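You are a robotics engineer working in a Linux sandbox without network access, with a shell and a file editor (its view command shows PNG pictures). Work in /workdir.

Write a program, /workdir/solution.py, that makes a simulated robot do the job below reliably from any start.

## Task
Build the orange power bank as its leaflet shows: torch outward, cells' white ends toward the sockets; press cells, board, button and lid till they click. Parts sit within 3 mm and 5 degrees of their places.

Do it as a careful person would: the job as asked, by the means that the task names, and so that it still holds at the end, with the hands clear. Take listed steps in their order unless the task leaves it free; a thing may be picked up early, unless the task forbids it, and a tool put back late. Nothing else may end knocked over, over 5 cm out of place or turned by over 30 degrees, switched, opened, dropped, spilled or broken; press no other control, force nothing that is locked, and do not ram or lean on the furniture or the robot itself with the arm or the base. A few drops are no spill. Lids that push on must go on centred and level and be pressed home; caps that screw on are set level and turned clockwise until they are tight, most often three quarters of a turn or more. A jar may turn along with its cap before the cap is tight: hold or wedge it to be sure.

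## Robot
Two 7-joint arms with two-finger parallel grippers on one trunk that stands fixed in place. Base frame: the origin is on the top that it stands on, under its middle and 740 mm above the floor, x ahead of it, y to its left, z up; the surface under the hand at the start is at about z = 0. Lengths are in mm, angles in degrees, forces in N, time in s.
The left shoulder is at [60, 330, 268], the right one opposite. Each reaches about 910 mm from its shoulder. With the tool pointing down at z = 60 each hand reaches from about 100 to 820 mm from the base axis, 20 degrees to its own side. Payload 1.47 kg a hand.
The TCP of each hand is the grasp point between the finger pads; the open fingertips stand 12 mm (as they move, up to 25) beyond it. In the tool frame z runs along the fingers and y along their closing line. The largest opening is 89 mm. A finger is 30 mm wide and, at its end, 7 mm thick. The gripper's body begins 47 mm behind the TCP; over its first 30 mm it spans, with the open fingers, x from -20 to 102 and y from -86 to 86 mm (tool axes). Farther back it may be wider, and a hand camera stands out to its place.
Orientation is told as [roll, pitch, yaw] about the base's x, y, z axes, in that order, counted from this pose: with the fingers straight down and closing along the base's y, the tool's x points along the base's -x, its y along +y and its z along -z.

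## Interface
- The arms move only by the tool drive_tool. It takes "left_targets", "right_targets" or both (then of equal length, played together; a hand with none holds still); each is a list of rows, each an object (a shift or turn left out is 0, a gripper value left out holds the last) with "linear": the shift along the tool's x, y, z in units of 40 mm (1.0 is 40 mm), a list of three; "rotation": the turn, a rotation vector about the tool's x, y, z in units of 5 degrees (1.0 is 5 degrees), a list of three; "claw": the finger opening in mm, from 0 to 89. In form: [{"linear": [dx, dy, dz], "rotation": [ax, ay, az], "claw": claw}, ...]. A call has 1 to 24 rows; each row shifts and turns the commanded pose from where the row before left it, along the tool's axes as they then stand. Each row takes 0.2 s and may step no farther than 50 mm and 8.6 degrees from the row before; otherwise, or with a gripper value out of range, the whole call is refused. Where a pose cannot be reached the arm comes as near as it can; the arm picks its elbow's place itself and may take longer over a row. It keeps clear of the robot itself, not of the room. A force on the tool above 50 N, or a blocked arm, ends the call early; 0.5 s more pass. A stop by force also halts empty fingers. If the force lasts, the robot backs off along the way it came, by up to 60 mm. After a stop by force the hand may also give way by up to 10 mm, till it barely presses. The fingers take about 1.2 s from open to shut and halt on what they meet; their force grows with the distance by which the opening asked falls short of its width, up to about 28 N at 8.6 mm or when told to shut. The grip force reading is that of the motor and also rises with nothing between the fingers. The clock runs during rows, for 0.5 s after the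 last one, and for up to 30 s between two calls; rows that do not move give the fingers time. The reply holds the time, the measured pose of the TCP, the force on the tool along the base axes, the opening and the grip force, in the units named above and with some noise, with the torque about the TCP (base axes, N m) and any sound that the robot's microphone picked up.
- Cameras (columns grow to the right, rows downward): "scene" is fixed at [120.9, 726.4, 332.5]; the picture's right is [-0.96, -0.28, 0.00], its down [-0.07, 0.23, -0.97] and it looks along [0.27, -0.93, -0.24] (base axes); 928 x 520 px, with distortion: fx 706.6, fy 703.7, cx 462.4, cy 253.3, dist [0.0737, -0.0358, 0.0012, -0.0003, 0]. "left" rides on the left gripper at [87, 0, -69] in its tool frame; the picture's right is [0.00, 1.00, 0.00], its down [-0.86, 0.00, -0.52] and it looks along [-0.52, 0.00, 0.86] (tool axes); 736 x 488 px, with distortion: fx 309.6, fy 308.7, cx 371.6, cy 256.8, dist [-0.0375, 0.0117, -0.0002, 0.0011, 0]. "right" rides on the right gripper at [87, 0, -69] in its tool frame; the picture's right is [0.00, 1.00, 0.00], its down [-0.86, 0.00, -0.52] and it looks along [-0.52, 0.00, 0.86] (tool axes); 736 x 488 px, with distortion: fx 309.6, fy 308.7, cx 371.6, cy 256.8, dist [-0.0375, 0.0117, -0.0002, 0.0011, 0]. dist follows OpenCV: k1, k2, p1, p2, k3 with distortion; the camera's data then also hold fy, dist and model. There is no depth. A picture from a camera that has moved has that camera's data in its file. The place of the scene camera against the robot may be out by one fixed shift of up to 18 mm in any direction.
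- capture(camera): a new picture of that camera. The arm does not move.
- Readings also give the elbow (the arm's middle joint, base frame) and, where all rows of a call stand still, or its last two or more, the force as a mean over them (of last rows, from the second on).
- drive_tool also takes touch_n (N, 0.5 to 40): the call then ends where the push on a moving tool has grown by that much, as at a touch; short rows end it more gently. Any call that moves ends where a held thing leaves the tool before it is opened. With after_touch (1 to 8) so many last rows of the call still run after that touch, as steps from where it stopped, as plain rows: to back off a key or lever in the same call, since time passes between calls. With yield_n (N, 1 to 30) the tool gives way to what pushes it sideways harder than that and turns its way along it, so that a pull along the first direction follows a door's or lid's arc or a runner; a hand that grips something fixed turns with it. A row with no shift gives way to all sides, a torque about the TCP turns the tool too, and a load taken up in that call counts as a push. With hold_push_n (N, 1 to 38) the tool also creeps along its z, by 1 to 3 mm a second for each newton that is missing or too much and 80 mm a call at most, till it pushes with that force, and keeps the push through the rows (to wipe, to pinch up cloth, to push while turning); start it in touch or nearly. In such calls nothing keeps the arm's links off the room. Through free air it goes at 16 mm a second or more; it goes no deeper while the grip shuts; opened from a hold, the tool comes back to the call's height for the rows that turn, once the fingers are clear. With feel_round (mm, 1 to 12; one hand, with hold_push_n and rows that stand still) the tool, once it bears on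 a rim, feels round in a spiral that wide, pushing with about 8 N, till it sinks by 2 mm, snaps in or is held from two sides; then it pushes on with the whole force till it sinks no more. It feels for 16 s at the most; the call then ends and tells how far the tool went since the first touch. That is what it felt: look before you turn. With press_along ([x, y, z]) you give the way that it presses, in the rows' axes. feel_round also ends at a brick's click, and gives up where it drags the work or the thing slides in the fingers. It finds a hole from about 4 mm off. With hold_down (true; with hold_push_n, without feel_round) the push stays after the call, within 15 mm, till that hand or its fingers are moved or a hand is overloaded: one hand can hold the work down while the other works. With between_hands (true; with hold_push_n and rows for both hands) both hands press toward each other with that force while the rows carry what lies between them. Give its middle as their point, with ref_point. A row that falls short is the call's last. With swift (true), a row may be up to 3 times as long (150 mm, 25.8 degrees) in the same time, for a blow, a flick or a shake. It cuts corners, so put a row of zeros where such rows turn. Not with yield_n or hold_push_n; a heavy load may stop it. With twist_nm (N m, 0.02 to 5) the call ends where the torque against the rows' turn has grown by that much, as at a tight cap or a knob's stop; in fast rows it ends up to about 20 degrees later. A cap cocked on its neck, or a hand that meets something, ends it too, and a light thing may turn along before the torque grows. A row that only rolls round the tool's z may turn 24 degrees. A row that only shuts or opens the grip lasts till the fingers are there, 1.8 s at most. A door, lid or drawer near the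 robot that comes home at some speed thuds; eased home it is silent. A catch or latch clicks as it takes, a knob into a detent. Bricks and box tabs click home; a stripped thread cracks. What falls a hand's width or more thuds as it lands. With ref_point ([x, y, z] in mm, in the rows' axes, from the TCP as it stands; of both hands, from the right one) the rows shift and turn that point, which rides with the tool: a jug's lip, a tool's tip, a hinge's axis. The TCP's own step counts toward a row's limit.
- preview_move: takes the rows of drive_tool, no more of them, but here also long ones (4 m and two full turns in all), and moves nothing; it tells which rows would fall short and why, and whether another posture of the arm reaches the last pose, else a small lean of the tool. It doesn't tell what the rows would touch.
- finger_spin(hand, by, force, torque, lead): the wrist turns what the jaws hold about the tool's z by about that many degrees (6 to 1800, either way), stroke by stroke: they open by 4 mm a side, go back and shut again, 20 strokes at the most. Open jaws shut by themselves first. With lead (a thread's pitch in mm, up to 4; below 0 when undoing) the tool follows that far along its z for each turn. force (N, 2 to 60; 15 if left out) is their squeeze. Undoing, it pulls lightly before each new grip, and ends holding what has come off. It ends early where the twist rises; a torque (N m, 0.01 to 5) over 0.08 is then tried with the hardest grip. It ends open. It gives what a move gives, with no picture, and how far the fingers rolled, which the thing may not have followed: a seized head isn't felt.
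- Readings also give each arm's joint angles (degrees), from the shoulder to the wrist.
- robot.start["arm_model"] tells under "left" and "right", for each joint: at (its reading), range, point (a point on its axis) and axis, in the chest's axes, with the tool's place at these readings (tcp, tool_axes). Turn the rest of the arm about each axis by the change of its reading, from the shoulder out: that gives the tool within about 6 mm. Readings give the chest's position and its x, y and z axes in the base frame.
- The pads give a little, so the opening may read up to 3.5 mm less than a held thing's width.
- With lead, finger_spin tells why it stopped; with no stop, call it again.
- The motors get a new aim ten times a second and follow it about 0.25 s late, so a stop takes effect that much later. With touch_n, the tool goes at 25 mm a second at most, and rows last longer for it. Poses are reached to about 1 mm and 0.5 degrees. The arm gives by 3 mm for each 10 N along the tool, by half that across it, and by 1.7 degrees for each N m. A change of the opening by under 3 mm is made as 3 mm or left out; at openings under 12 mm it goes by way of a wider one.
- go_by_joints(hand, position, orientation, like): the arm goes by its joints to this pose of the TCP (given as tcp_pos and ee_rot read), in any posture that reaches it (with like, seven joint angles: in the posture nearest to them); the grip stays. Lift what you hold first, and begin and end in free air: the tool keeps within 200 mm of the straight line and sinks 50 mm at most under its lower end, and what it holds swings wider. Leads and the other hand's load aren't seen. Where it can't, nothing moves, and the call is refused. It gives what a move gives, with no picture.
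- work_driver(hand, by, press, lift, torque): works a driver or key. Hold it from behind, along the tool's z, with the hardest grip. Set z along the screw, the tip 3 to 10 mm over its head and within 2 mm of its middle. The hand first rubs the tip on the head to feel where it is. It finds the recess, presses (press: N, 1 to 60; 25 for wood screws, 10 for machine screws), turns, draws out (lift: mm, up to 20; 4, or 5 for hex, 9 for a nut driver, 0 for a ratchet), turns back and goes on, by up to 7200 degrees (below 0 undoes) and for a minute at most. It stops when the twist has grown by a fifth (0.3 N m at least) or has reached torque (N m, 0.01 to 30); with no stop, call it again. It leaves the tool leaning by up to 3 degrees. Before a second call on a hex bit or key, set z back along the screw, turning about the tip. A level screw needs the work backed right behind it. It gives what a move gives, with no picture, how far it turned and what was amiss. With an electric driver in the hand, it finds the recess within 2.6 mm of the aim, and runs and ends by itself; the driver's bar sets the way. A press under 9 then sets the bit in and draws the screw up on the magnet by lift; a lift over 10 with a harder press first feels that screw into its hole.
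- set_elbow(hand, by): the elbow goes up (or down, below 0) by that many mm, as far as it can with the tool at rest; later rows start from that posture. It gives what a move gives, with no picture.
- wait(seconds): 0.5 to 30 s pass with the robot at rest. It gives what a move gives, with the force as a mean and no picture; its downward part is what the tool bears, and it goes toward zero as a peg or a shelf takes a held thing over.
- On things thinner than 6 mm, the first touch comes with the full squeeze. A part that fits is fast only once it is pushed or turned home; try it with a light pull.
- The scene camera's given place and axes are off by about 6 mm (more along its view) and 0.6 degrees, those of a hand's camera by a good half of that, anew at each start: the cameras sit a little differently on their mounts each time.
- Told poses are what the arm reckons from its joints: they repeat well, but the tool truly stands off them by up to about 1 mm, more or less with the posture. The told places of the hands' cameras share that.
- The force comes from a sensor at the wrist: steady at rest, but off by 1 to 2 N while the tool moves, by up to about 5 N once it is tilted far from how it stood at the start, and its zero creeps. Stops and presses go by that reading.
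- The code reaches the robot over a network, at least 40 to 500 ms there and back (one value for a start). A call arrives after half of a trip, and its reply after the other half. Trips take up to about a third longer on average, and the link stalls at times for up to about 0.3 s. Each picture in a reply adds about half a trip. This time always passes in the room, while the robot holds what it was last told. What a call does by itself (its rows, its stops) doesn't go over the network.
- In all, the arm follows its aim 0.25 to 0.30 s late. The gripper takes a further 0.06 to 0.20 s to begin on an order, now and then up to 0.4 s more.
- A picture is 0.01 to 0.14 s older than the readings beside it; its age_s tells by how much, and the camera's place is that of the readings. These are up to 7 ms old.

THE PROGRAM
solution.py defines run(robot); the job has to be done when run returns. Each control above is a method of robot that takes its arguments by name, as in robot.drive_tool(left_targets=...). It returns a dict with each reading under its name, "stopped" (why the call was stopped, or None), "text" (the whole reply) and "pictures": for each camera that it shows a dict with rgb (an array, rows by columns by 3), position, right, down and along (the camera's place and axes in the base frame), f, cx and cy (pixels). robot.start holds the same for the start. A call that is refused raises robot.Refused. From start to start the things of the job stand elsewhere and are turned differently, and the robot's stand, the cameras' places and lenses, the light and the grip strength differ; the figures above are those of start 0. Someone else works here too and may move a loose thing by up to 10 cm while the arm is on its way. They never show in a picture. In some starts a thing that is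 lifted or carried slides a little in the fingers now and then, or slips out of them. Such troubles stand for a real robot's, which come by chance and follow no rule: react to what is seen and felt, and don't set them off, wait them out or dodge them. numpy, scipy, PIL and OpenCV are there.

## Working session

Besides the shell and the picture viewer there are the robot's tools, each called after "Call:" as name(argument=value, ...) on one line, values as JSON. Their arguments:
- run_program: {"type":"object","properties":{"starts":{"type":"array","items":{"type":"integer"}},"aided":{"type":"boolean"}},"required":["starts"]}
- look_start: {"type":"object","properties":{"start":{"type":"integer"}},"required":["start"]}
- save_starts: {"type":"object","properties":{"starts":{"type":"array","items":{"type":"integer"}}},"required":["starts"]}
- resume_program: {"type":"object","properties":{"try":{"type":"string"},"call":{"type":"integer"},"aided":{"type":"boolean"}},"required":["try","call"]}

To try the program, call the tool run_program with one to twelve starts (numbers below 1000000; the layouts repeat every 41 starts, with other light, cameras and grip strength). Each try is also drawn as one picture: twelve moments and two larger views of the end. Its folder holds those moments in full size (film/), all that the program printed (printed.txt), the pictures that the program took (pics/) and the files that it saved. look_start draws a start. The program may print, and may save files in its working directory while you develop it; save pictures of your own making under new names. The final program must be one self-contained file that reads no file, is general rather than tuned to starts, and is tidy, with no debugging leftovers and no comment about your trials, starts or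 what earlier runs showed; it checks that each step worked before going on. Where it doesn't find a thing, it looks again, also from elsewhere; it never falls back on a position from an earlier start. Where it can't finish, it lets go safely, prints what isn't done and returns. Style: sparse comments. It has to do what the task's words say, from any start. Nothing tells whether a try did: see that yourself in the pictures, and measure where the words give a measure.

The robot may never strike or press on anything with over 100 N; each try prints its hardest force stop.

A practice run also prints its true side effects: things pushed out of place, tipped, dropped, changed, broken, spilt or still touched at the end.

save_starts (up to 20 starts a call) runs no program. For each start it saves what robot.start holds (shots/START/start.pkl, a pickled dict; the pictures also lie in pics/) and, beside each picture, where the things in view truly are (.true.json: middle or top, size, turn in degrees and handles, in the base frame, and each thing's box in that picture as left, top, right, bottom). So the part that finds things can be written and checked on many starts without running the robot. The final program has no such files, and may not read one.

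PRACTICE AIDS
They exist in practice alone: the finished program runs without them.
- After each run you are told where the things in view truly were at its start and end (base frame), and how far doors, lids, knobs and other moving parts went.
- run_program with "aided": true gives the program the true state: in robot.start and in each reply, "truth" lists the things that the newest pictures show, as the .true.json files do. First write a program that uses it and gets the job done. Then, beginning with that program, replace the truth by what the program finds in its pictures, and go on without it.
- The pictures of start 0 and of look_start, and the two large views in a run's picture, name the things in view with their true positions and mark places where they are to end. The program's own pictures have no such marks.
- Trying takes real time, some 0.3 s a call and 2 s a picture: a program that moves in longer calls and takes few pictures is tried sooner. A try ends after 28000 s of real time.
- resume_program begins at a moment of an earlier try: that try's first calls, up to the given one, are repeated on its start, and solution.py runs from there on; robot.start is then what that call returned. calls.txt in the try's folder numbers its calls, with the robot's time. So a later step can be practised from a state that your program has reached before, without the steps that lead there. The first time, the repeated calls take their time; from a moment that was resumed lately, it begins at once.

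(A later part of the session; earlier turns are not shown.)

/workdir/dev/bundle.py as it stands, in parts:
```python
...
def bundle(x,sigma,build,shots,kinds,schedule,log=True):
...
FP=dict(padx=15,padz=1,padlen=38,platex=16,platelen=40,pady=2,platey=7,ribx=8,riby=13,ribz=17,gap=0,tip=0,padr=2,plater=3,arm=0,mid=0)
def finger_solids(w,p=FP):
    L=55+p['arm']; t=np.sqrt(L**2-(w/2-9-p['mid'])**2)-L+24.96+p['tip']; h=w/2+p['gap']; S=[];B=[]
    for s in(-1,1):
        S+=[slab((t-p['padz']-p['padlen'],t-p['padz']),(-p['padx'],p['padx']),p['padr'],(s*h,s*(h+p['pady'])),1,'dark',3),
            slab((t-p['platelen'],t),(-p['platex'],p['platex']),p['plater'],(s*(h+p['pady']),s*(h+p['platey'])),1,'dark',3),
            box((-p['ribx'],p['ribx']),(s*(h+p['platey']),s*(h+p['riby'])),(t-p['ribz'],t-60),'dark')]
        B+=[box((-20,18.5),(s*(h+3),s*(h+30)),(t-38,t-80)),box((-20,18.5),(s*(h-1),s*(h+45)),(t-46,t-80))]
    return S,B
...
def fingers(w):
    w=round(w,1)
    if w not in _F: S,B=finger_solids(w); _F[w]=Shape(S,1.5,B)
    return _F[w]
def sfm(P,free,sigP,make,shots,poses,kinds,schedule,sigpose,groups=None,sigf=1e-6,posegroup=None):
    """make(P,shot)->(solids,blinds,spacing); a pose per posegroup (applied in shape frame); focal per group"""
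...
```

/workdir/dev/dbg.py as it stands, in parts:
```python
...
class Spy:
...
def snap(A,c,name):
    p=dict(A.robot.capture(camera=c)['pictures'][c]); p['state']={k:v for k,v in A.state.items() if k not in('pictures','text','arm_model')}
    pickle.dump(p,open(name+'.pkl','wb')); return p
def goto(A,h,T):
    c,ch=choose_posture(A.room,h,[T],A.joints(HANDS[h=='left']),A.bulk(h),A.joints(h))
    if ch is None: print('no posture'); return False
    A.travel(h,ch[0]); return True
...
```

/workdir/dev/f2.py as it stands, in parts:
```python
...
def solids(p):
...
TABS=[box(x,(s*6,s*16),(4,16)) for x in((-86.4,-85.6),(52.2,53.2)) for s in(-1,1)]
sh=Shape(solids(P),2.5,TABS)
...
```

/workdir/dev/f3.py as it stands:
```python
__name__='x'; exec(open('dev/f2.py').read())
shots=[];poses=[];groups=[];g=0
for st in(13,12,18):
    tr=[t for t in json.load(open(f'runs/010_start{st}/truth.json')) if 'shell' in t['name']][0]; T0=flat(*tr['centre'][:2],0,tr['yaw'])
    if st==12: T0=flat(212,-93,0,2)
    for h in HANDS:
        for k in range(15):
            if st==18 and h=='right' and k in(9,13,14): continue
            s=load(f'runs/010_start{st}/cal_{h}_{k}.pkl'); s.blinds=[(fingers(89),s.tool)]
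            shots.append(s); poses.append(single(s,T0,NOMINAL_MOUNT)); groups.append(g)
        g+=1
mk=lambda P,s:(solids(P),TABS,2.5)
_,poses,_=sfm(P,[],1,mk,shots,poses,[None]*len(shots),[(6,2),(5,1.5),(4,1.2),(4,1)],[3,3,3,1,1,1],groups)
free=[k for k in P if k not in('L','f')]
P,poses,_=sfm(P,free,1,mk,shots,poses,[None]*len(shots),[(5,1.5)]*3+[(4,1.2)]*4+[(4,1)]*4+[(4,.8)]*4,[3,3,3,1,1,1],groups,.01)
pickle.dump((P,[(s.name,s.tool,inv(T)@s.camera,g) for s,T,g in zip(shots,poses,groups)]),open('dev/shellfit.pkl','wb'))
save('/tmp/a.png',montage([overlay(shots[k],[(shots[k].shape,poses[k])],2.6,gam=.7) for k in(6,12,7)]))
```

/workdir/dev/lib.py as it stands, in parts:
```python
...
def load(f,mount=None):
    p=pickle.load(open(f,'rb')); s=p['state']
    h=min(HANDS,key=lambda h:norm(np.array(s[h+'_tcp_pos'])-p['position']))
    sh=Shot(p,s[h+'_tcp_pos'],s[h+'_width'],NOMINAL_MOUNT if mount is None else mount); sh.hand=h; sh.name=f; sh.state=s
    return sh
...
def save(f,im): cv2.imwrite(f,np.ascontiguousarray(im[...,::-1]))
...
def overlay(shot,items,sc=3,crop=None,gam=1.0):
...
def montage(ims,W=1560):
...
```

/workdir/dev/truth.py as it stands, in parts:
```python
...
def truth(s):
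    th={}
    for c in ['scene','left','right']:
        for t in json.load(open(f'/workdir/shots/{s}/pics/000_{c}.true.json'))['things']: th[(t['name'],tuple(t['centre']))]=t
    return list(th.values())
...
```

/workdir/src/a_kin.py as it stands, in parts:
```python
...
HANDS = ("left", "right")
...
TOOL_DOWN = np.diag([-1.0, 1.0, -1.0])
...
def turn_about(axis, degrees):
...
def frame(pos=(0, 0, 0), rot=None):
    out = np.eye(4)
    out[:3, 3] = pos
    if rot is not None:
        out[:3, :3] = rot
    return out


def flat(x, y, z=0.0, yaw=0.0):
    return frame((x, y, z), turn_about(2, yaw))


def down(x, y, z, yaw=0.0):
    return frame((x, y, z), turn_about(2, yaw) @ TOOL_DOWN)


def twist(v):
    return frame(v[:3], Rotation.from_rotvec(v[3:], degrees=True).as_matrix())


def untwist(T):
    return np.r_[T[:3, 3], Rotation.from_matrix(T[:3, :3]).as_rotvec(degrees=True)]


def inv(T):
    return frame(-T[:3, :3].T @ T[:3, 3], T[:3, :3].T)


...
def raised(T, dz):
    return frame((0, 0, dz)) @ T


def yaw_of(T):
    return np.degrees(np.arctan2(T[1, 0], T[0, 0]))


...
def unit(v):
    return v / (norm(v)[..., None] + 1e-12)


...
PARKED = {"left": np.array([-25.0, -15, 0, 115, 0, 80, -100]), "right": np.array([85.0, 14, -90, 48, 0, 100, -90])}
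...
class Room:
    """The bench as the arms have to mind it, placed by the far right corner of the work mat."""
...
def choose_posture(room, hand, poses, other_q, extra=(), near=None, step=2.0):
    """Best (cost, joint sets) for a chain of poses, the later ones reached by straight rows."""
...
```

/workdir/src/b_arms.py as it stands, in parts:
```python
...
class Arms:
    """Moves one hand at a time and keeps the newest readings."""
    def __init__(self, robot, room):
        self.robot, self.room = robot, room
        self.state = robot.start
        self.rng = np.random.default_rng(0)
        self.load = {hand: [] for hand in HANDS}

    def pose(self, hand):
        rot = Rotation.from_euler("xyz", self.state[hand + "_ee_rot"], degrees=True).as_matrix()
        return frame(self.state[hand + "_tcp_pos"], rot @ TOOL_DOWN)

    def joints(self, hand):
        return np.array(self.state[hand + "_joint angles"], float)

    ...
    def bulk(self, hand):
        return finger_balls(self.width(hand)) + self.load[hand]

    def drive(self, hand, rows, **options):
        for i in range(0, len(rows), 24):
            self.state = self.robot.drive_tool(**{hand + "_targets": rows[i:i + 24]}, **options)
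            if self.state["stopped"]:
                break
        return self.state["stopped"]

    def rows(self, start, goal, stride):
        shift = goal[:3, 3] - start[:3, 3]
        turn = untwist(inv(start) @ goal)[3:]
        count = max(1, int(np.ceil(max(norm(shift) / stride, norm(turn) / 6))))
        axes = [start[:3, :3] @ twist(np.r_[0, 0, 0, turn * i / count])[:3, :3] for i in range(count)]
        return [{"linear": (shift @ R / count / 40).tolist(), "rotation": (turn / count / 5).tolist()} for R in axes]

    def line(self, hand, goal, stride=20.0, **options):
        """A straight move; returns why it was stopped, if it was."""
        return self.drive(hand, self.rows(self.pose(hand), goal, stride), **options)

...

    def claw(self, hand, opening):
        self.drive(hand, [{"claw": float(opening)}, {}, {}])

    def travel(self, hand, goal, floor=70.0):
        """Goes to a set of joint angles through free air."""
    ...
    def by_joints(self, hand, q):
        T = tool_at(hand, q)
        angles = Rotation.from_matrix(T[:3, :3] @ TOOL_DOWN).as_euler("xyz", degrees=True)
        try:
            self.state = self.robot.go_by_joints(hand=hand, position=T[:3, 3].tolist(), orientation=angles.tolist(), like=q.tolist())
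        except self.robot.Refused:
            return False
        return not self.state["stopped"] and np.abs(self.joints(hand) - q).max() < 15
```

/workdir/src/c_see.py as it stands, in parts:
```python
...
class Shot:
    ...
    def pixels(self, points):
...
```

View /tmp/a.png

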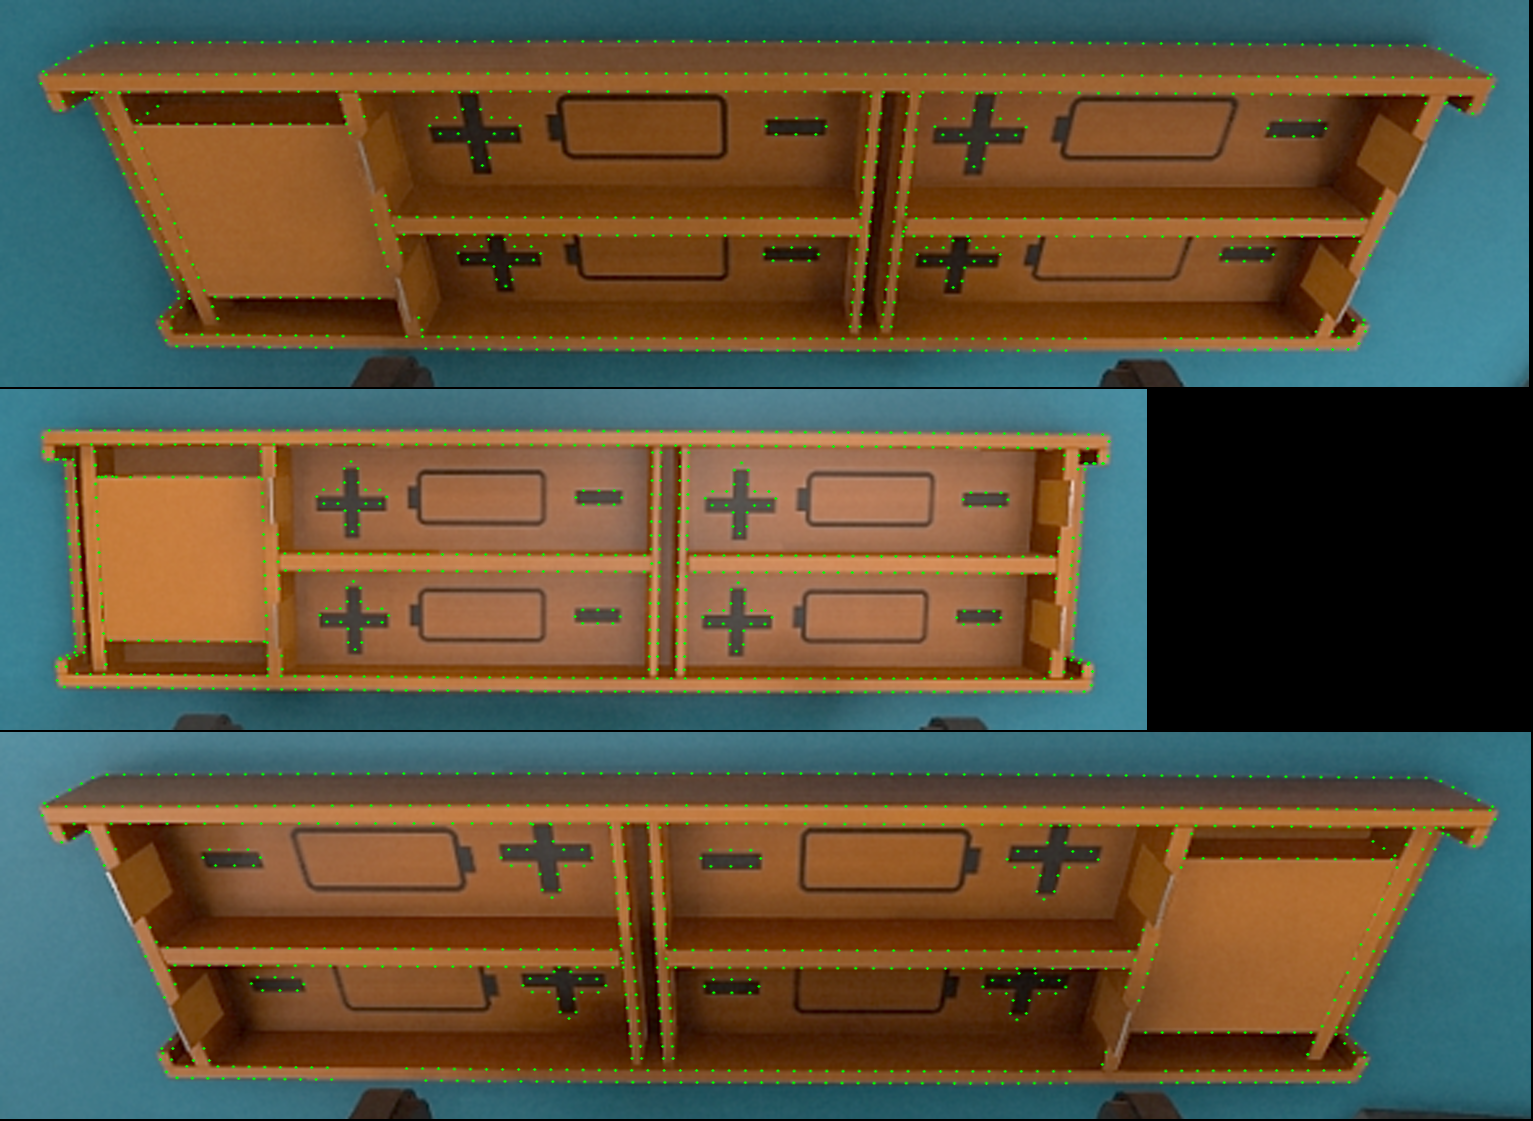

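```bash
cd /workdir; sed -i "s/^P=dict(L=94.*/P=dict(L=94,W=23.2,Wi=20.8,H=11.4,postx=92.2,posty=18.1,sill=5.2,floor=2.2,a0=-88.7,a1=-86.2,ah=11.4,b0=-20.1,b1=-18.6,c0=-15.2,c1=-13.7,bh=10,d0=52.5,d1=55,dh=11.3,e0=86.2,e1=88.7,eh=9.6,cy=1.5,ch=11.4,pedy=15,pedh=9.1,/; s/^ px1=.*/ px1=-31.1,px2=41.5,py=11.25,pl=6.6,pw=1.3,mx1=-77.3,mx2=-4.7,ml=4.3,f=0)/" dev/f2.py
sed -i 's/\[(5,1.5)\]\*3+\[(4,1.2)\]\*4+\[(4,1)\]\*4+\[(4,.8)\]\*4,\[3,3,3,1,1,1\],groups,.01/[(5,1.5)]*3+[(4,1.2)]*6+[(4,1)]*6+[(4,.8)]*6,[9,9,9,2,2,2],groups,.03/' dev/f3.py
python3 dev/f3.py | tail -3
cat > dev/f4.py <<'E'
exec(open('dev/lib.py').read())
from scipy.optimize import least_squares
P,V=pickle.load(open('dev/shellfit.pkl','rb')); out={}
for g in range(6):
    W=[v for v in V if v[3]==g]
    T0=W[0][1]@NOMINAL_MOUNT@inv(W[0][2])
    T0=flat(*T0[:2,3],0,yaw_of(T0))
    def res(x):
        M=NOMINAL_MOUNT@twist(x[:6]); T=T0@twist(x[6:])
        return np.array([untwist(inv(T)@v[1]@M@inv(v[2]))*[1,1,1,2,2,2] for v in W])
    r=least_squares(lambda x:res(x).ravel(),np.zeros(12),loss='soft_l1',f_scale=.3)
    print(W[0][0],'mount',r.x[:6],'shell',(T0@twist(r.x[6:]))[:3,3],r.x[9:],'res',res(r.x).std(0)/[1,1,1,2,2,2])
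    out[g]=NOMINAL_MOUNT@twist(r.x[:6])
    if g in(1,2): print(res(r.x)/[1,1,1,2,2,2])
pickle.dump(out,open('dev/mounts.pkl','wb'))
E
python3 dev/f4.py
```

```text
4 0.8 rms 0.344 sw 45638 step 0.46
W=23.22(0.01), Wi=20.76(0.01), H=11.38(0.04), postx=92.19(0.03), posty=18.13(0.03), sill=5.19(0.07), floor=2.31(0.05), a0=-88.72(0.06), a1=-86.15(0.07), ah=11.41(0.09), b0=-20.04(0.04), b1=-18.57(0.04), c0=-15.16(0.04), c1=-13.67(0.04), bh=10.10(0.06), d0=52.52(0.04), d1=55.03(0.04), dh=11.28(0.08), e0=86.09(0.06), e1=88.69(0.04), eh=9.14(0.08), cy=1.49(0.01), ch=11.41(0.04), pedy=14.98(0.02), pedh=9.12(0.06), px1=-31.08(0.04), px2=41.48(0.03), py=11.42(0.02), pl=6.58(0.03), pw=1.30(0.01), mx1=-77.23(0.06), mx2=-4.66(0.06), ml=4.28(0.04)
focal % [0.23 4.67 0.16 0.29 0.33 0.08] [0.36 0.43 0.39 0.38 0.36 0.41]
runs/010_start13/cal_left_0.pkl mount [-2.6  -1.85  1.22  0.1  -0.07 -0.17] shell [ 308.81 -130.28    0.2 ] [ 0.08 -0.04  0.1 ] res [0.17 0.27 0.5  0.21 0.2  0.1 ]
runs/010_start13/cal_right_0.pkl mount [ 1.12  1.51 -0.74  0.63  0.06  0.33] shell [ 308.89 -129.94    2.  ] [-0.07  0.05 -0.28] res [2.01 1.27 3.25 1.92 1.21 0.27]
[[ 2.12 -0.23  1.02  0.43  2.73  0.03]
 [-0.46 -0.92 -0.02  0.38  0.13 -0.01]
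 [ 0.2  -0.16 -0.78  0.76 -0.3  -0.  ]
 [-2.67  0.37  0.36  0.22 -2.67  0.05]
 [ 2.88 -1.71 -4.4  -0.27  0.47 -0.88]
 [-0.9   0.6  -0.22 -0.24 -0.12  0.2 ]
 [-0.84  1.83 -1.82 -0.69  0.    0.06]
 [ 4.83 -2.17 -2.3  -0.09 -0.16  0.03]
 [-3.07 -0.18  3.46  0.34  1.31  0.06]
 [ 0.3   0.35  3.   -0.28 -1.93  0.07]
 [ 0.18  0.7  -4.17  0.25 -0.14 -0.05]
 [-1.13 -2.63 -9.1  -7.52  1.   -0.24]
 [ 0.1  -0.22  2.54 -0.16  0.06  0.06]
 [ 2.33  2.11  0.5   0.01  0.34 -0.52]
 [-0.12  0.37  2.54  0.06 -0.79  0.04]]
runs/010_start12/cal_left_0.pkl mount [ 0.51 -2.72 -3.84  0.23  0.2   0.2 ] shell [211.9  -93.24   0.73] [-0.05 -0.03 -0.02] res [0.25 0.11 0.36 0.13 0.05 0.05]
[[-0.05 -0.04  0.11 -0.04  0.06 -0.05]
 [-0.26  0.01  0.06  0.03  0.05 -0.01]
 [ 0.16 -0.03  0.05  0.02 -0.02 -0.07]
 [ 0.21  0.2   0.37  0.21 -0.08 -0.03]
 [ 0.18  0.22  0.08  0.22 -0.08  0.07]
 [ 0.05 -0.05 -0.09  0.03  0.01  0.04]
 [-0.09 -0.17  0.07 -0.08  0.05 -0.03]
 [-0.   -0.13  0.    0.02 -0.04  0.09]
 [ 0.07  0.04  0.33 -0.25 -0.01 -0.06]
 [ 0.03  0.03  0.   -0.02  0.06 -0.01]
 [-0.08  0.07 -0.41  0.13 -0.04 -0.05]
 [-0.88 -0.1  -1.25 -0.18  0.06  0.  ]
 [ 0.04  0.09 -0.01  0.18  0.    0.01]
 [ 0.01 -0.13 -0.04 -0.11 -0.04  0.11]
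 [ 0.04  0.01 -0.16 -0.1   0.01  0.02]]
runs/010_start12/cal_right_0.pkl mount [-0.64 -0.8  -0.89 -0.14 -0.06  0.36] shell [211.03 -93.86  -0.39] [-0.12 -0.05 -0.3 ] res [0.19 0.19 0.52 0.18 0.07 0.07]
runs/010_start18/cal_left_0.pkl mount [ 0.32 -0.42 -0.92  0.1   0.2  -0.34] shell [ 292.4  -115.31    1.19] [ 0.05 -0.03  0.42] res [0.16 0.19 0.35 0.19 0.07 0.03]
runs/010_start18/cal_right_0.pkl mount [ 3.58 -3.9   1.13 -0.27 -0.3   0.69] shell [ 292.74 -114.87   -2.25] [ 0.02  0.   -0.72] res [0.73 0.18 0.52 0.38 0.21 0.05]
```

```bash
cd /workdir; cat > dev/f3.py <<'E'
__name__='x'; exec(open('dev/f2.py').read())
shots=[];poses=[];groups=[];g=0
for st in(13,12,18):
    tr=[t for t in json.load(open(f'runs/010_start{st}/truth.json')) if 'shell' in t['name']][0]; T0=flat(*tr['centre'][:2],0,tr['yaw'])
    if st==12: T0=flat(212,-93,0,2)
    for h in HANDS:
        S=[load(f'runs/010_start{st}/cal_{h}_{k}.pkl') for k in range(15) if not(st==18 and h=='right' and k in(9,13,14))]
        build=lambda x,full:[(sh if full else sh.corners,T0@twist(x[:6]),s.tool@NOMINAL_MOUNT@twist(x[6:12]),[(fingers(89),s.tool)]) for s in S]
        sg=np.array([3,3,3,.1,.1,2,5,5,12,.5,.5,.5])
        x,e=bundle(np.zeros(12),sg,build,S,['outline']*15,[(24,12),(20,10),(16,8),(12,6),(10,5),(8,4),(6,2),(5,1.5)],False)
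        x,e=bundle(x,sg,build,S,[None]*15,[(5,1.5),(4,1.2),(4,1),(4,1),(4,1)],False); print(st,h,x)
        shots+=S; poses+=[T0@twist(x[:6])]*len(S); groups+=[g]*len(S); g+=1
mk=lambda P,s:(solids(P),TABS,2.5)
free=[k for k in P if k not in('L','f')]
P,poses,_=sfm(P,free,1,mk,shots,poses,[None]*len(shots),[(4,1.2)]*4+[(4,1)]*4+[(4,.8)]*6,[2,2,2,1,1,1],groups,.03)
pickle.dump((P,[(s.name,s.tool,inv(T)@s.camera,g) for s,T,g in zip(shots,poses,groups)]),open('dev/shellfit.pkl','wb'))
E
python3 dev/f3.py; sed -i '/if g in(1,2)/d' dev/f4.py; python3 dev/f4.py
```

```text
13 left [ 0.24 -0.24  0.24 -0.    0.   -0.05 -2.69 -2.02  1.48  0.02 -0.05 -0.19]
13 right [-0.31 -0.05  0.42 -0.01  0.03  0.19  1.35 -0.02  9.74  0.13  0.1   0.01]
12 left [-0.06 -0.32  0.57 -0.    0.04  0.47  0.33 -2.87 -3.46  0.2   0.27  0.11]
12 right [-1.05 -0.72 -0.53 -0.02  0.02  0.37 -0.68 -0.83 -0.3  -0.14 -0.05  0.46]
18 left [ 0.05  0.67  1.14  0.02 -0.03  0.04  0.32 -0.21 -0.45  0.17  0.18 -0.22]
18 right [ 0.25  0.19 -8.    0.02  0.01  0.22  3.23 -6.73  6.17 -0.22 -0.19  0.4 ]
4 1.2 rms 0.434 sw 48830 step 0.89
4 1.2 rms 0.389 sw 49136 step 0.63
4 1.2 rms 0.387 sw 49307 step 0.43
4 1.2 rms 0.387 sw 48681 step 0.28
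4 1 rms 0.361 sw 47839 step 0.23
4 1 rms 0.357 sw 47705 step 0.15
4 1 rms 0.356 sw 47704 step 0.09
4 1 rms 0.356 sw 47718 step 0.07
4 0.8 rms 0.327 sw 46682 step 0.39
4 0.8 rms 0.322 sw 46710 step 0.31
4 0.8 rms 0.320 sw 46709 step 0.21
4 0.8 rms 0.319 sw 46717 step 0.11
4 0.8 rms 0.318 sw 46712 step 0.07
4 0.8 rms 0.317 sw 46714 step 0.05
W=23.21(0.01), Wi=20.75(0.01), H=11.31(0.04), postx=92.17(0.03), posty=18.12(0.03), sill=5.19(0.06), floor=2.26(0.05), a0=-88.69(0.05), a1=-86.10(0.06), ah=11.37(0.08), b0=-20.00(0.04), b1=-18.51(0.04), c0=-15.13(0.04), c1=-13.61(0.04), bh=10.03(0.06), d0=52.52(0.04), d1=55.05(0.04), dh=11.21(0.07), e0=86.08(0.06), e1=88.69(0.04), eh=9.12(0.07), cy=1.49(0.01), ch=11.34(0.04), pedy=14.98(0.02), pedh=9.08(0.06), px1=-31.02(0.04), px2=41.51(0.03), py=11.35(0.02), pl=6.57(0.03), pw=1.30(0.01), mx1=-77.17(0.06), mx2=-4.62(0.06), ml=4.27(0.03)
focal % [0.11 0.26 0.08 0.12 0.19 0.08] [0.24 0.24 0.25 0.25 0.24 0.27]
runs/010_start13/cal_left_0.pkl mount [-2.68 -1.95  1.51  0.06 -0.04 -0.22] shell [ 308.77 -130.23    0.21] [ 0.02 -0.03  0.17] res [0.08 0.13 0.25 0.12 0.07 0.03]
runs/010_start13/cal_right_0.pkl mount [ 1.46 -0.04  9.47  0.14  0.07  0.04] shell [ 308.93 -129.65    0.46] [-0.02 -0.04  0.01] res [0.11 0.16 0.25 0.18 0.09 0.05]
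runs/010_start12/cal_left_0.pkl mount [ 0.46 -2.71 -3.66  0.23  0.22  0.17] shell [211.89 -93.26   0.79] [-0.06 -0.05  0.02] res [0.19 0.1  0.26 0.12 0.06 0.07]
runs/010_start12/cal_right_0.pkl mount [-0.67 -0.78 -0.52 -0.13 -0.05  0.33] shell [211.03 -93.87  -0.37] [-0.13 -0.06 -0.27] res [0.13 0.15 0.37 0.12 0.08 0.08]
runs/010_start18/cal_left_0.pkl mount [ 0.36 -0.4  -0.65  0.11  0.19 -0.3 ] shell [ 292.42 -115.33    1.23] [ 0.04 -0.05  0.38] res [0.13 0.13 0.27 0.15 0.05 0.03]
runs/010_start18/cal_right_0.pkl mount [ 3.14 -7.43  7.13 -0.24 -0.15  0.45] shell [ 292.79 -114.91   -9.14] [ 0.06 -0.04 -0.46] res [0.17 0.12 0.2  0.42 0.08 0.2 ]
```

```bash
cd /workdir; cat > dev/f5.py <<'E'
exec(open('dev/lib.py').read()); exec(open('dev/bundle.py').read())
M=pickle.load(open('dev/mounts.pkl','rb')); M[5]=NOMINAL_MOUNT@twist(np.array([3.1,-2.7,-.7,-.2,-.15,.45]))
shots=[];pg=[];g=0
for st in(13,12,18):
    for h in HANDS:
        for w in(89,70,50,30,15):
            s=load(f'runs/010_start{st}/fin_{h}_{w}.pkl',M[g]); s.key=s.opening; shots.append(s); pg.append(g)
        g+=1
print([s.opening for s in shots])
mk=lambda P,s:(*finger_solids(s.opening,P),1.5)
poses=[s.tool for s in shots]
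K=['dark']*len(shots)
_,poses,X=sfm(FP,[],1,mk,shots,poses,K,[(12,5),(8,3),(6,2),(5,1.5)],[2,2,2,.1,.1,.1],posegroup=pg); print(X)
free=[k for k in FP if k not in('tip','platex','platelen','padlen')]
P,poses,X=sfm(FP,free,1,mk,shots,poses,K,[(8,3)]*3+[(5,1.5)]*4+[(4,1)]*5,[2,2,2,.1,.1,.1],posegroup=pg)
for s,T in list(zip(shots,poses))[::5]: print(untwist(inv(s.tool)@T))
save('/tmp/a.png',montage([overlay(shots[k],[(shots[k].shape,poses[k])],2.2,gam=.6,crop=(90,280,650,488)) for k in(0,7,14)]))
E
python3 dev/f5.py
```

```text
[88.8, 69.9, 49.9, 29.9, 14.7, 88.8, 69.9, 49.9, 29.9, 14.7, 88.9, 69.9, 50.2, 30.0, 14.8, 88.9, 69.9, 50.2, 30.0, 14.8, 88.8, 69.9, 50.1, 30.0, 14.8, 88.8, 69.9, 50.1, 30.0, 14.8]
12 5 rms 1.772 sw 3688 step 1.13
8 3 rms 1.117 sw 3536 step 0.15
6 2 rms 0.935 sw 3376 step 0.09
5 1.5 rms 0.841 sw 3243 step 0.10

focal % [-0.] [0.]
[[ 1.01 -0.04 -0.35  0.   -0.19  0.01]
 [ 0.71  0.06 -1.17  0.02 -0.17 -0.03]
 [ 0.9   0.04 -0.96  0.03 -0.21  0.02]
 [ 0.79  0.1  -0.7  -0.03 -0.23  0.06]
 [ 1.03  0.04 -1.16  0.08 -0.22 -0.07]
 [ 1.07 -0.   -0.26  0.02 -0.21 -0.04]]
8 3 rms 1.108 sw 3531 step 1.57
8 3 rms 0.852 sw 3446 step 0.91
8 3 rms 0.771 sw 3640 step 0.58
5 1.5 rms 0.576 sw 3475 step 0.87
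5 1.5 rms 0.467 sw 3442 step 0.27
5 1.5 rms 0.435 sw 3439 step 0.18
5 1.5 rms 0.426 sw 3445 step 0.18
4 1 rms 0.349 sw 3364 step 0.25
4 1 rms 0.316 sw 3199 step 0.12
4 1 rms 0.303 sw 3199 step 0.08
4 1 rms 0.298 sw 3197 step 0.03
4 1 rms 0.297 sw 3199 step 0.05
padx=15.01(0.09), padz=0.38(0.14), pady=1.78(0.07), platey=6.78(0.04), ribx=7.71(0.14), riby=13.83(0.07), ribz=13.34(0.22), gap=0.16(0.02), padr=3.94(0.20), plater=3.18(0.21), arm=-0.86(0.71), mid=0.12(0.31)
focal % [-0.] [0.]
[ 0.43  0.02  0.12  0.05 -0.22  0.  ]
[ 0.3   0.06 -0.81  0.03 -0.23 -0.03]
[ 0.17  0.04 -0.47  0.04 -0.23  0.04]
[ 0.12  0.11 -0.15 -0.03 -0.26  0.08]
[ 0.41  0.03 -0.75  0.07 -0.25 -0.07]
[ 0.39 -0.03  0.25  0.02 -0.24 -0.04]
```

View /tmp/a.png

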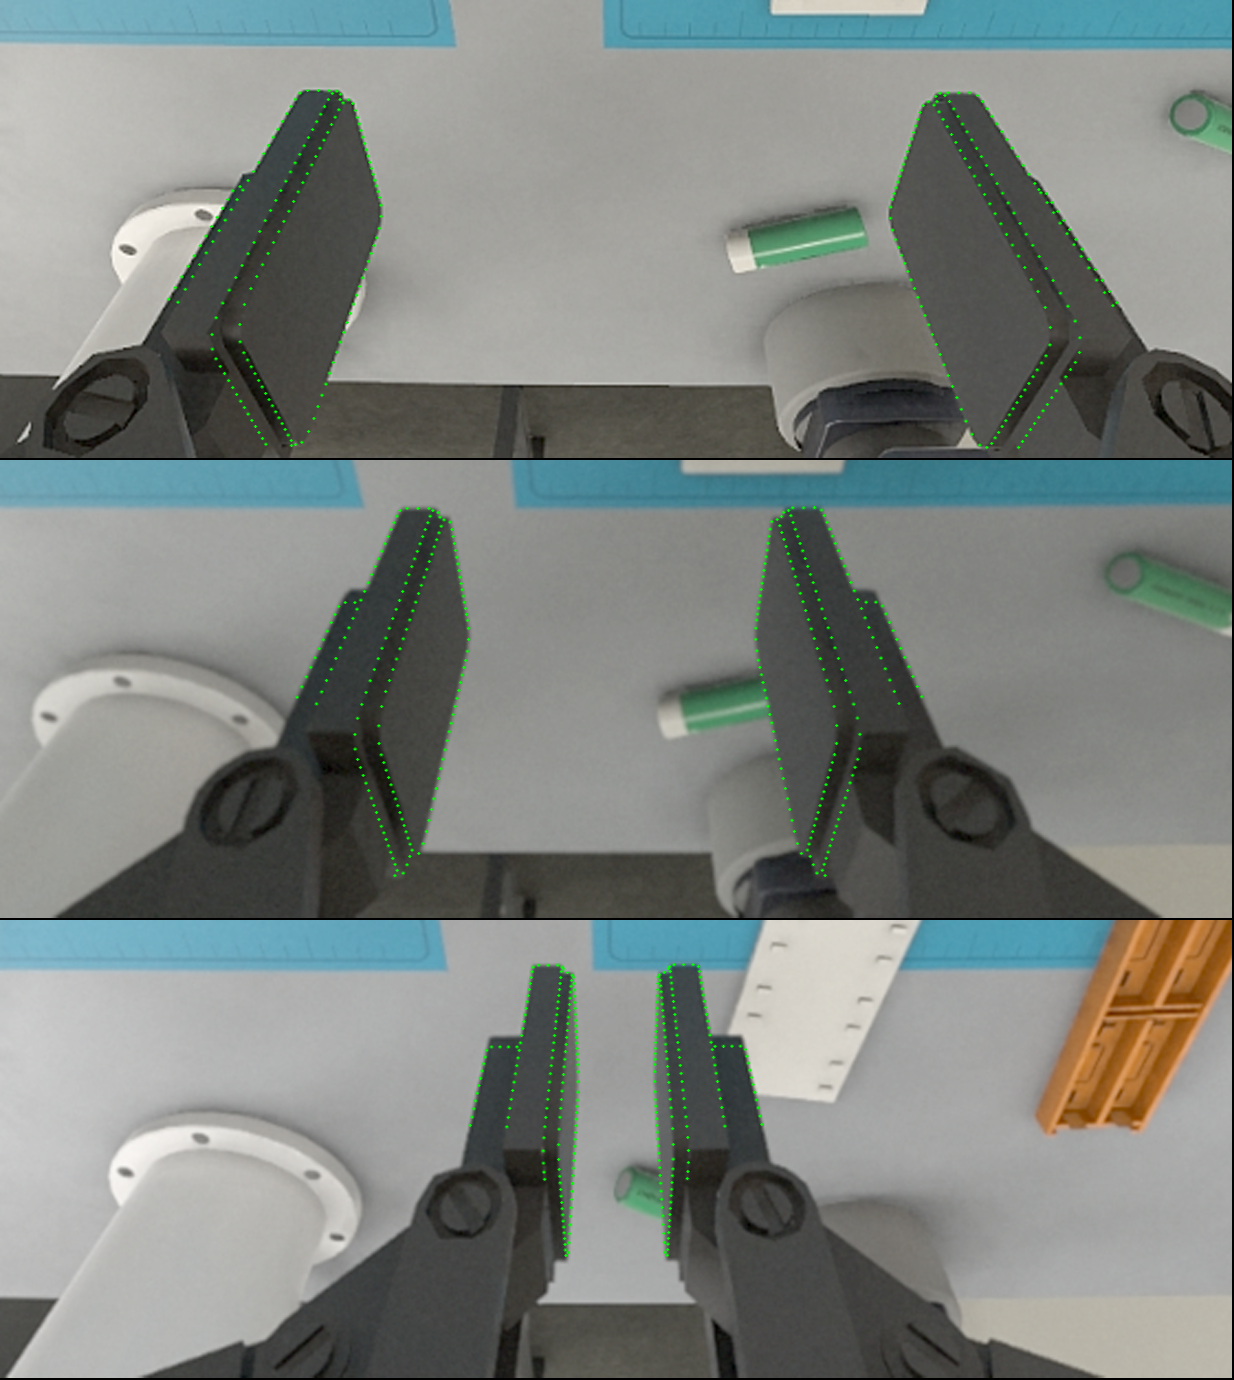

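```bash
cd /workdir; sed -i 's/^FP=dict(.*/FP=dict(padx=15,padz=.5,padlen=38,platex=16,platelen=40,pady=1.8,platey=6.8,ribx=7.7,riby=13.8,ribz=10.3,gap=0.15,tip=0,padr=3.9,plater=3.2,arm=0,mid=0)/' dev/bundle.py
cat >> dev/f5.py <<'E'
print('free pose')
for sel in ((0,1,2,3,4),(0,2,4),(0,3)):
    ix=[k for k in range(30) if k%5 in sel]
    _,p2,X=sfm(P,[],1,mk,[shots[k] for k in ix],[poses[k] for k in ix],K,[(4,1)]*3,[2,2,2,1,1,1],posegroup=[pg[k] for k in ix])
    E=np.array([untwist(inv(shots[k].tool)@T) for k,T in zip(ix,p2)][::len(sel)]); print(E,E.mean(0),E.std(0))
E
sed -i "s/'tip','platex','platelen','padlen'/'tip','platex','platelen','padlen','arm','mid'/" dev/f5.py; python3 dev/f5.py | grep -v rms | tail -42
```

```text
[88.8, 69.9, 49.9, 29.9, 14.7, 88.8, 69.9, 49.9, 29.9, 14.7, 88.9, 69.9, 50.2, 30.0, 14.8, 88.9, 69.9, 50.2, 30.0, 14.8, 88.8, 69.9, 50.1, 30.0, 14.8, 88.8, 69.9, 50.1, 30.0, 14.8]

focal % [-0.] [0.]
[[ 0.46  0.03 -0.05  0.09 -0.07 -0.01]
 [ 0.32  0.08 -0.92  0.04 -0.13 -0.01]
 [ 0.17  0.03 -0.59  0.03 -0.03  0.02]
 [ 0.16  0.12 -0.3   0.   -0.09  0.06]
 [ 0.5   0.03 -0.94  0.06 -0.12 -0.07]
 [ 0.44 -0.04  0.07 -0.03 -0.08 -0.02]]
padx=15.08(0.09), padz=0.27(0.14), pady=1.77(0.06), platey=6.74(0.04), ribx=7.58(0.14), riby=13.85(0.06), ribz=10.65(0.19), gap=0.15(0.02), padr=4.13(0.20), plater=3.11(0.22)
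focal % [-0.] [0.]
[ 0.53  0.03 -0.14  0.1  -0.1   0.  ]
[ 0.4   0.07 -1.03  0.04 -0.2  -0.01]
[ 0.26  0.04 -0.68  0.04 -0.06  0.03]
[ 0.21  0.12 -0.37 -0.01 -0.13  0.09]
[ 0.5   0.03 -1.    0.08 -0.15 -0.08]
[ 0.49 -0.04 -0.01 -0.01 -0.11 -0.04]
free pose

focal % [-0.] [0.]
[[ 0.54  0.04 -0.13  0.13 -0.46  0.04]
 [ 0.4   0.08 -1.01  0.07 -0.74  0.  ]
 [ 0.27  0.05 -0.66  0.09 -0.37  0.07]
 [ 0.22  0.13 -0.36  0.   -0.61  0.13]
 [ 0.51  0.03 -0.99  0.07 -0.54 -0.09]
 [ 0.5  -0.04  0.   -0.02 -0.46 -0.06]] [ 0.41  0.05 -0.53  0.06 -0.53  0.02] [0.12 0.05 0.39 0.05 0.12 0.08]

focal % [-0.] [0.]
[[ 0.58  0.05 -0.2   0.16 -0.49  0.05]
 [ 0.44  0.09 -1.07  0.1  -0.79  0.01]
 [ 0.24  0.05 -0.66  0.1  -0.42  0.07]
 [ 0.21  0.13 -0.37  0.01 -0.69  0.12]
 [ 0.53  0.01 -1.05  0.03 -0.62 -0.11]
 [ 0.52 -0.05 -0.03 -0.04 -0.52 -0.06]] [ 0.42  0.05 -0.56  0.06 -0.59  0.01] [0.14 0.06 0.4  0.07 0.13 0.08]

focal % [-0.] [0.]
[[ 0.57  0.09 -0.19  0.24 -0.66  0.11]
 [ 0.42  0.1  -1.05  0.11 -0.89  0.01]
 [ 0.31  0.06 -0.75  0.11 -0.3   0.08]
 [ 0.28  0.16 -0.46  0.07 -0.61  0.17]
 [ 0.58  0.01 -1.1   0.02 -0.66 -0.14]
 [ 0.56 -0.09 -0.11 -0.12 -0.66 -0.13]] [ 0.45  0.06 -0.61  0.07 -0.63  0.02] [0.12 0.08 0.39 0.11 0.17 0.12]
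```

```bash
cd /workdir; python3 - <<'E'
s=open('src/b_arms.py').read()
s=s.replace('''        self.load = {hand: [] for hand in HANDS}
''','''        self.load = {hand: [] for hand in HANDS}
        self.aim = {hand: self.pose(hand) for hand in HANDS}
''')
a=s.index('    def drive(self'); b=s.index('    def rows(self')
s=s[:a]+'''    def drive(self, hand, rows, **options):
        """Plays rows; returns why they were stopped, if they were."""
        for i in range(0, len(rows), 24):
            self.state = self.robot.drive_tool(**{hand + "_targets": rows[i:i + 24]}, **options)
            if self.state["stopped"]:
                self.aim[hand] = self.pose(hand)
                break
            for row in rows[i:i + 24]:
                self.aim[hand] = self.aim[hand] @ twist(np.r_[40 * np.array(row.get("linear", (0, 0, 0))),
                                                              5 * np.array(row.get("rotation", (0, 0, 0)))])
        return self.state["stopped"]

'''+s[b:]
a=s.index('    def line(self'); b=s.index('    def claw(self')
s=s[:a]+'''    def line(self, hand, goal, stride=20.0, rest=0, **options):
        return self.drive(hand, self.rows(self.aim[hand], goal, stride) + [{}] * rest, **options)

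'''+s[b:]
s=s.replace('''            return False
        return not''','''            return False
        self.aim[hand] = self.pose(hand) if self.state["stopped"] else T
        return not''')
open('src/b_arms.py','w').write(s)
E
cat > dev/e7.py <<'E'
def safe_view(A,h,c,R,dist,name):
    T=frame(c-R@(np.array([87,0,-69.])+unit(np.array([-.52,0,.86]))*dist),R)
    co,ch=choose_posture(A.room,h,[raised(T,40),T],A.joints(HANDS[h=='left']),A.bulk(h),A.joints(h))
    if ch is None or co>90: print(name,'skip',co); return
    try: A.travel(h,ch[1]); A.state=A.robot.wait(seconds=.6); snap(A,h,name)
    except Trouble as e: print(name,e)
def run(robot):
    A=Arms(Spy(robot),Room((505,-420)))
    A.travel('right',PARKED['right']); h='left'
    goto(A,h,down(300,100,200,180))
    print(A.robot.preview_move(left_targets=[{}])['text']); print(A.aim[h],A.pose(h))
    for w in (89,50,15):
        A.claw(h,w); snap(A,h,f'fin_{h}_{w}')
    A.claw(h,89)
    seen={}
    for c in ((330,-50),(330,-300)):
        safe_view(A,h,np.array([*c,0.]),turn_about(2,150)@turn_about(1,20)@TOOL_DOWN,400,'far%d'%c[1])
        for t in A.robot.capture(camera=h)['truth']: seen[t['name']]=t
    __import__('json').dump(seen,open('truth.json','w'))
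    for name in ('torch','contact plate','socket plate','red power board','button','grey foam pad','lid','green battery'):
        t=[v for k,v in seen.items() if name in k][0]; c=np.array(t['centre'],float); tag=t['name'].split()[0]
        for yaw,pitch,dist in [(0,0,135),(90,0,135),(180,0,135),(270,0,135),(45,0,135),(225,0,135),(90,28,165),(270,28,165)]:
            safe_view(A,h,c,turn_about(2,t['yaw']+yaw)@turn_about(1,pitch)@TOOL_DOWN,dist,f'{tag}_{yaw}_{pitch}')
E
cat src/a_kin.py src/b_arms.py dev/dbg.py dev/e7.py > solution.py
```

```text
(no output)
```

Call:
run_program(starts=[54,59], aided=true)

```text
start 54: the program ran to its end; ended at 279 s after 158 calls; force stops 0; side effects: none; picture: runs/011_start54/film.png
truly, at the start (base frame, mm): orange bank shell middle [309.0, -130.0, 6.0], turned -84.0 degrees; white torch plate middle [256.0, -257.0, 15.0], turned -89.0 degrees; blue contact plate middle [256.0, -295.0, 15.0], turned -89.0 degrees; black socket plate middle [257.0, -333.0, 15.0], turned -89.0 degrees; grey foam pad middle [413.0, -298.0, 15.0], turned -88.0 degrees; grey foam pad middle [475.0, -296.0, 15.0], turned -88.0 degrees; green battery cell middle [169.0, -139.0, 9.0], turned -113.0 degrees; green battery cell middle [165.0, -217.0, 9.0], turned -26.0 degrees; green battery cell middle [99.0, 48.0, 9.0], turned 109.0 degrees; green battery cell middle [470.0, -33.0, 9.0], turned -89.0 degrees; red power board middle [331.0, -306.0, 17.0], turned -86.0 degrees; yellow push button middle [303.0, -379.0, 7.0], turned -65.0 degrees; orange bank lid middle [402.0, -137.0, 7.0], turned -96.0 degrees; leaflet middle [619.0, -112.0, 133.0], turned -89.0 degrees; power board rest middle [331.0, -305.0,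 7.0], turned -86.0 degrees; grey plate rest middle [256.0, -295.0, 5.0], turned -89.0 degrees
truly, at the end (base frame, mm): orange bank shell middle [309.0, -130.0, 6.0], turned -84.0 degrees; white torch plate middle [256.0, -257.0, 15.0], turned -89.0 degrees; blue contact plate middle [256.0, -295.0, 15.0], turned -89.0 degrees; black socket plate middle [257.0, -333.0, 15.0], turned -89.0 degrees; grey foam pad middle [413.0, -298.0, 15.0], turned -88.0 degrees; grey foam pad middle [475.0, -296.0, 15.0], turned -88.0 degrees; green battery cell middle [169.0, -139.0, 9.0], turned -113.0 degrees; green battery cell middle [165.0, -217.0, 9.0], turned -26.0 degrees; green battery cell middle [99.0, 48.0, 9.0], turned 109.0 degrees; green battery cell middle [470.0, -33.0, 9.0], turned -89.0 degrees; red power board middle [331.0, -306.0, 17.0], turned -86.0 degrees; yellow push button middle [303.0, -379.0, 7.0], turned -65.0 degrees; orange bank lid middle [402.0, -137.0, 7.0], turned -96.0 degrees; white cell rest middle [305.0, 45.0, 3.0], turned -90.0 degrees; leaflet middle [619.0, -112.0, 133.0], turned -89.0 degrees; foam pad rest middle [444.0, -297.0, 7.0], turned -88.0 degrees
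every row is in reach
[[  1.   0.   0. 300.]
 [  0.  -1.  -0. 100.]
 [  0.   0.  -1. 200.]
 [  0.   0.   0.   1.]] [[  1.   -0.    0.  300.4]
 [ -0.   -1.    0.  100.5]
 [  0.   -0.   -1.  200.7]
 [  0.    0.    0.    1. ]]
white_270_28 skip inf
blue_270_28 skip inf
black_90_28 skip inf
black_270_28 skip inf
red_90_28 skip inf
yellow_0_0 skip inf
yellow_90_0 skip inf
yellow_180_0 skip inf
yellow_270_0 skip inf
yellow_45_0 skip inf
yellow_225_0 skip inf
yellow_90_28 skip inf
yellow_270_28 skip inf
grey_0_0 skip inf
grey_90_0 skip inf
grey_180_0 skip inf
grey_270_0 skip inf
grey_45_0 skip inf
grey_225_0 skip inf
grey_90_28 skip inf
green_90_28 skip inf

start 59: the program ran to its end; ended at 283 s after 174 calls; force stops 0; side effects: none; picture: runs/011_start59/film.png
truly, at the start (base frame, mm): orange bank shell middle [293.0, -115.0, 6.0], turned 122.0 degrees; white torch plate middle [242.0, -271.0, 15.0], turned -97.0 degrees; blue contact plate middle [237.0, -308.0, 15.0], turned -97.0 degrees; black socket plate middle [232.0, -346.0, 15.0], turned -97.0 degrees; grey foam pad middle [320.0, -406.0, 15.0], turned -61.0 degrees; grey foam pad middle [374.0, -377.0, 15.0], turned -61.0 degrees; green battery cell middle [346.0, 171.0, 9.0], turned -156.0 degrees; green battery cell middle [99.0, -174.0, 9.0], turned 93.0 degrees; green battery cell middle [163.0, 33.0, 9.0], turned 84.0 degrees; green battery cell middle [456.0, 55.0, 9.0], turned 39.0 degrees; red power board middle [361.0, -283.0, 17.0], turned -92.0 degrees; yellow push button middle [489.0, -164.0, 7.0], turned -70.0 degrees; orange bank lid middle [414.0, -138.0, 7.0], turned -85.0 degrees; power board rest middle [361.0, -283.0, 7.0], turned -92.0 degrees; leaflet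 middle [619.0, -146.0, 133.0], turned -88.0 degrees; foam pad rest middle [347.0, -392.0, 7.0], turned -61.0 degrees
truly, at the end (base frame, mm): orange bank shell middle [293.0, -115.0, 6.0], turned 122.0 degrees; white torch plate middle [242.0, -271.0, 15.0], turned -97.0 degrees; blue contact plate middle [237.0, -308.0, 15.0], turned -97.0 degrees; black socket plate middle [232.0, -346.0, 15.0], turned -97.0 degrees; grey foam pad middle [320.0, -406.0, 15.0], turned -61.0 degrees; grey foam pad middle [374.0, -377.0, 15.0], turned -61.0 degrees; green battery cell middle [346.0, 171.0, 9.0], turned -156.0 degrees; green battery cell middle [99.0, -174.0, 9.0], turned 93.0 degrees; green battery cell middle [163.0, 33.0, 9.0], turned 84.0 degrees; green battery cell middle [456.0, 55.0, 9.0], turned 39.0 degrees; red power board middle [361.0, -283.0, 17.0], turned -92.0 degrees; yellow push button middle [489.0, -164.0, 7.0], turned -70.0 degrees; orange bank lid middle [414.0, -138.0, 7.0], turned -85.0 degrees; white cell rest middle [305.0, 45.0, 3.0], turned -90.0 degrees; leaflet middle [619.0, -146.0, 133.0], turned -88.0 degrees; power board rest middle [361.0, -283.0, 7.0], turned -92.0 degrees
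every row is in reach
[[  1.   0.   0. 300.]
 [  0.  -1.  -0. 100.]
 [  0.   0.  -1. 200.]
 [  0.   0.   0.   1.]] [[  1.    0.    0.  300. ]
 [  0.   -1.   -0.  100.4]
 [  0.    0.   -1.  200. ]
 [  0.    0.    0.    1. ]]
white_270_28 skip inf
blue_90_28 skip inf
blue_270_28 skip inf
black_90_28 skip inf
black_270_28 skip inf
red_90_28 skip inf
yellow_0_0 skip inf
yellow_180_0 skip inf
yellow_90_28 skip inf
grey_0_0 skip inf
grey_90_0 skip inf
grey_180_0 skip inf
grey_270_0 skip inf
grey_45_0 skip inf
grey_225_0 skip inf
grey_90_28 skip inf
grey_270_28 skip inf
```

```bash
cd /workdir; sed -i 's/^FP=dict(.*/FP=dict(padx=15.1,padz=.3,padlen=38,platex=16,platelen=40,pady=1.75,platey=6.75,ribx=7.6,riby=13.85,ribz=10.65,gap=0.15,tip=0,padr=4.1,plater=3.1,arm=0,mid=0)/' dev/bundle.py
cat >> dev/bundle.py <<'E'
SEAT=twist(np.array([.42,.05,-.55,.06,-.57,.02]))
def calib(files):
    S=[load(f) for f in files]
    b=lambda x,full:[(fingers(s.opening) if full else fingers(s.opening).corners,s.tool@SEAT,s.tool@NOMINAL_MOUNT@twist(x),[]) for s in S]
    x,e=bundle(np.zeros(6),np.array([3,3,6,.4,.4,.4]),b,S,['dark']*len(S),[(30,14),(24,10),(16,8),(12,5),(8,3),(6,2),(5,1.5),(4,1),(4,1)],False)
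    print('mount',x); return NOMINAL_MOUNT@twist(x)
E
cat > dev/f6.py <<'E'
exec(open('dev/lib.py').read()); exec(open('dev/bundle.py').read())
R='runs/011_start54'; M=calib(glob.glob(R+'/fin_left*')); tr=json.load(open(R+'/truth.json')); ims=[]
for tag,name in(('white','white torch plate'),('blue','blue contact plate'),('black','black socket plate')):
    t=tr[name]; print(t); T=flat(*t['centre'][:2],0,t['yaw'])
    for v in('0_0','180_0','90_0'):
        s=load(f'{R}/{tag}_{v}.pkl',M); uv=s.pixels(np.array(t['centre'],float)).astype(int)
        ims.append(cv2.resize((255*(s.rgb[uv[1]-50:uv[1]+50,uv[0]-64:uv[0]+64]/255)**.7).astype('u1'),None,fx=4,fy=4,interpolation=cv2.INTER_CUBIC))
save('/tmp/a.png',montage(ims))
E
python3 dev/f6.py
```

```text
mount [-0.63  1.67 -2.59  0.04  0.14  0.1 ]
{'name': 'white torch plate', 'centre': [256.0, -257.0, 15.0], 'size': [2.0, 41.0, 21.0], 'yaw': -89.0, 'tilt': 0, 'foot_top_z': [4.0, 25.0]}
{'name': 'blue contact plate', 'centre': [256.0, -295.0, 15.0], 'size': [2.0, 41.0, 21.0], 'yaw': -89.0, 'tilt': 0, 'foot_top_z': [4.0, 25.0]}
{'name': 'black socket plate', 'centre': [257.0, -333.0, 15.0], 'size': [2.0, 41.0, 21.0], 'yaw': -89.0, 'tilt': 0, 'foot_top_z': [4.0, 25.0]}
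```

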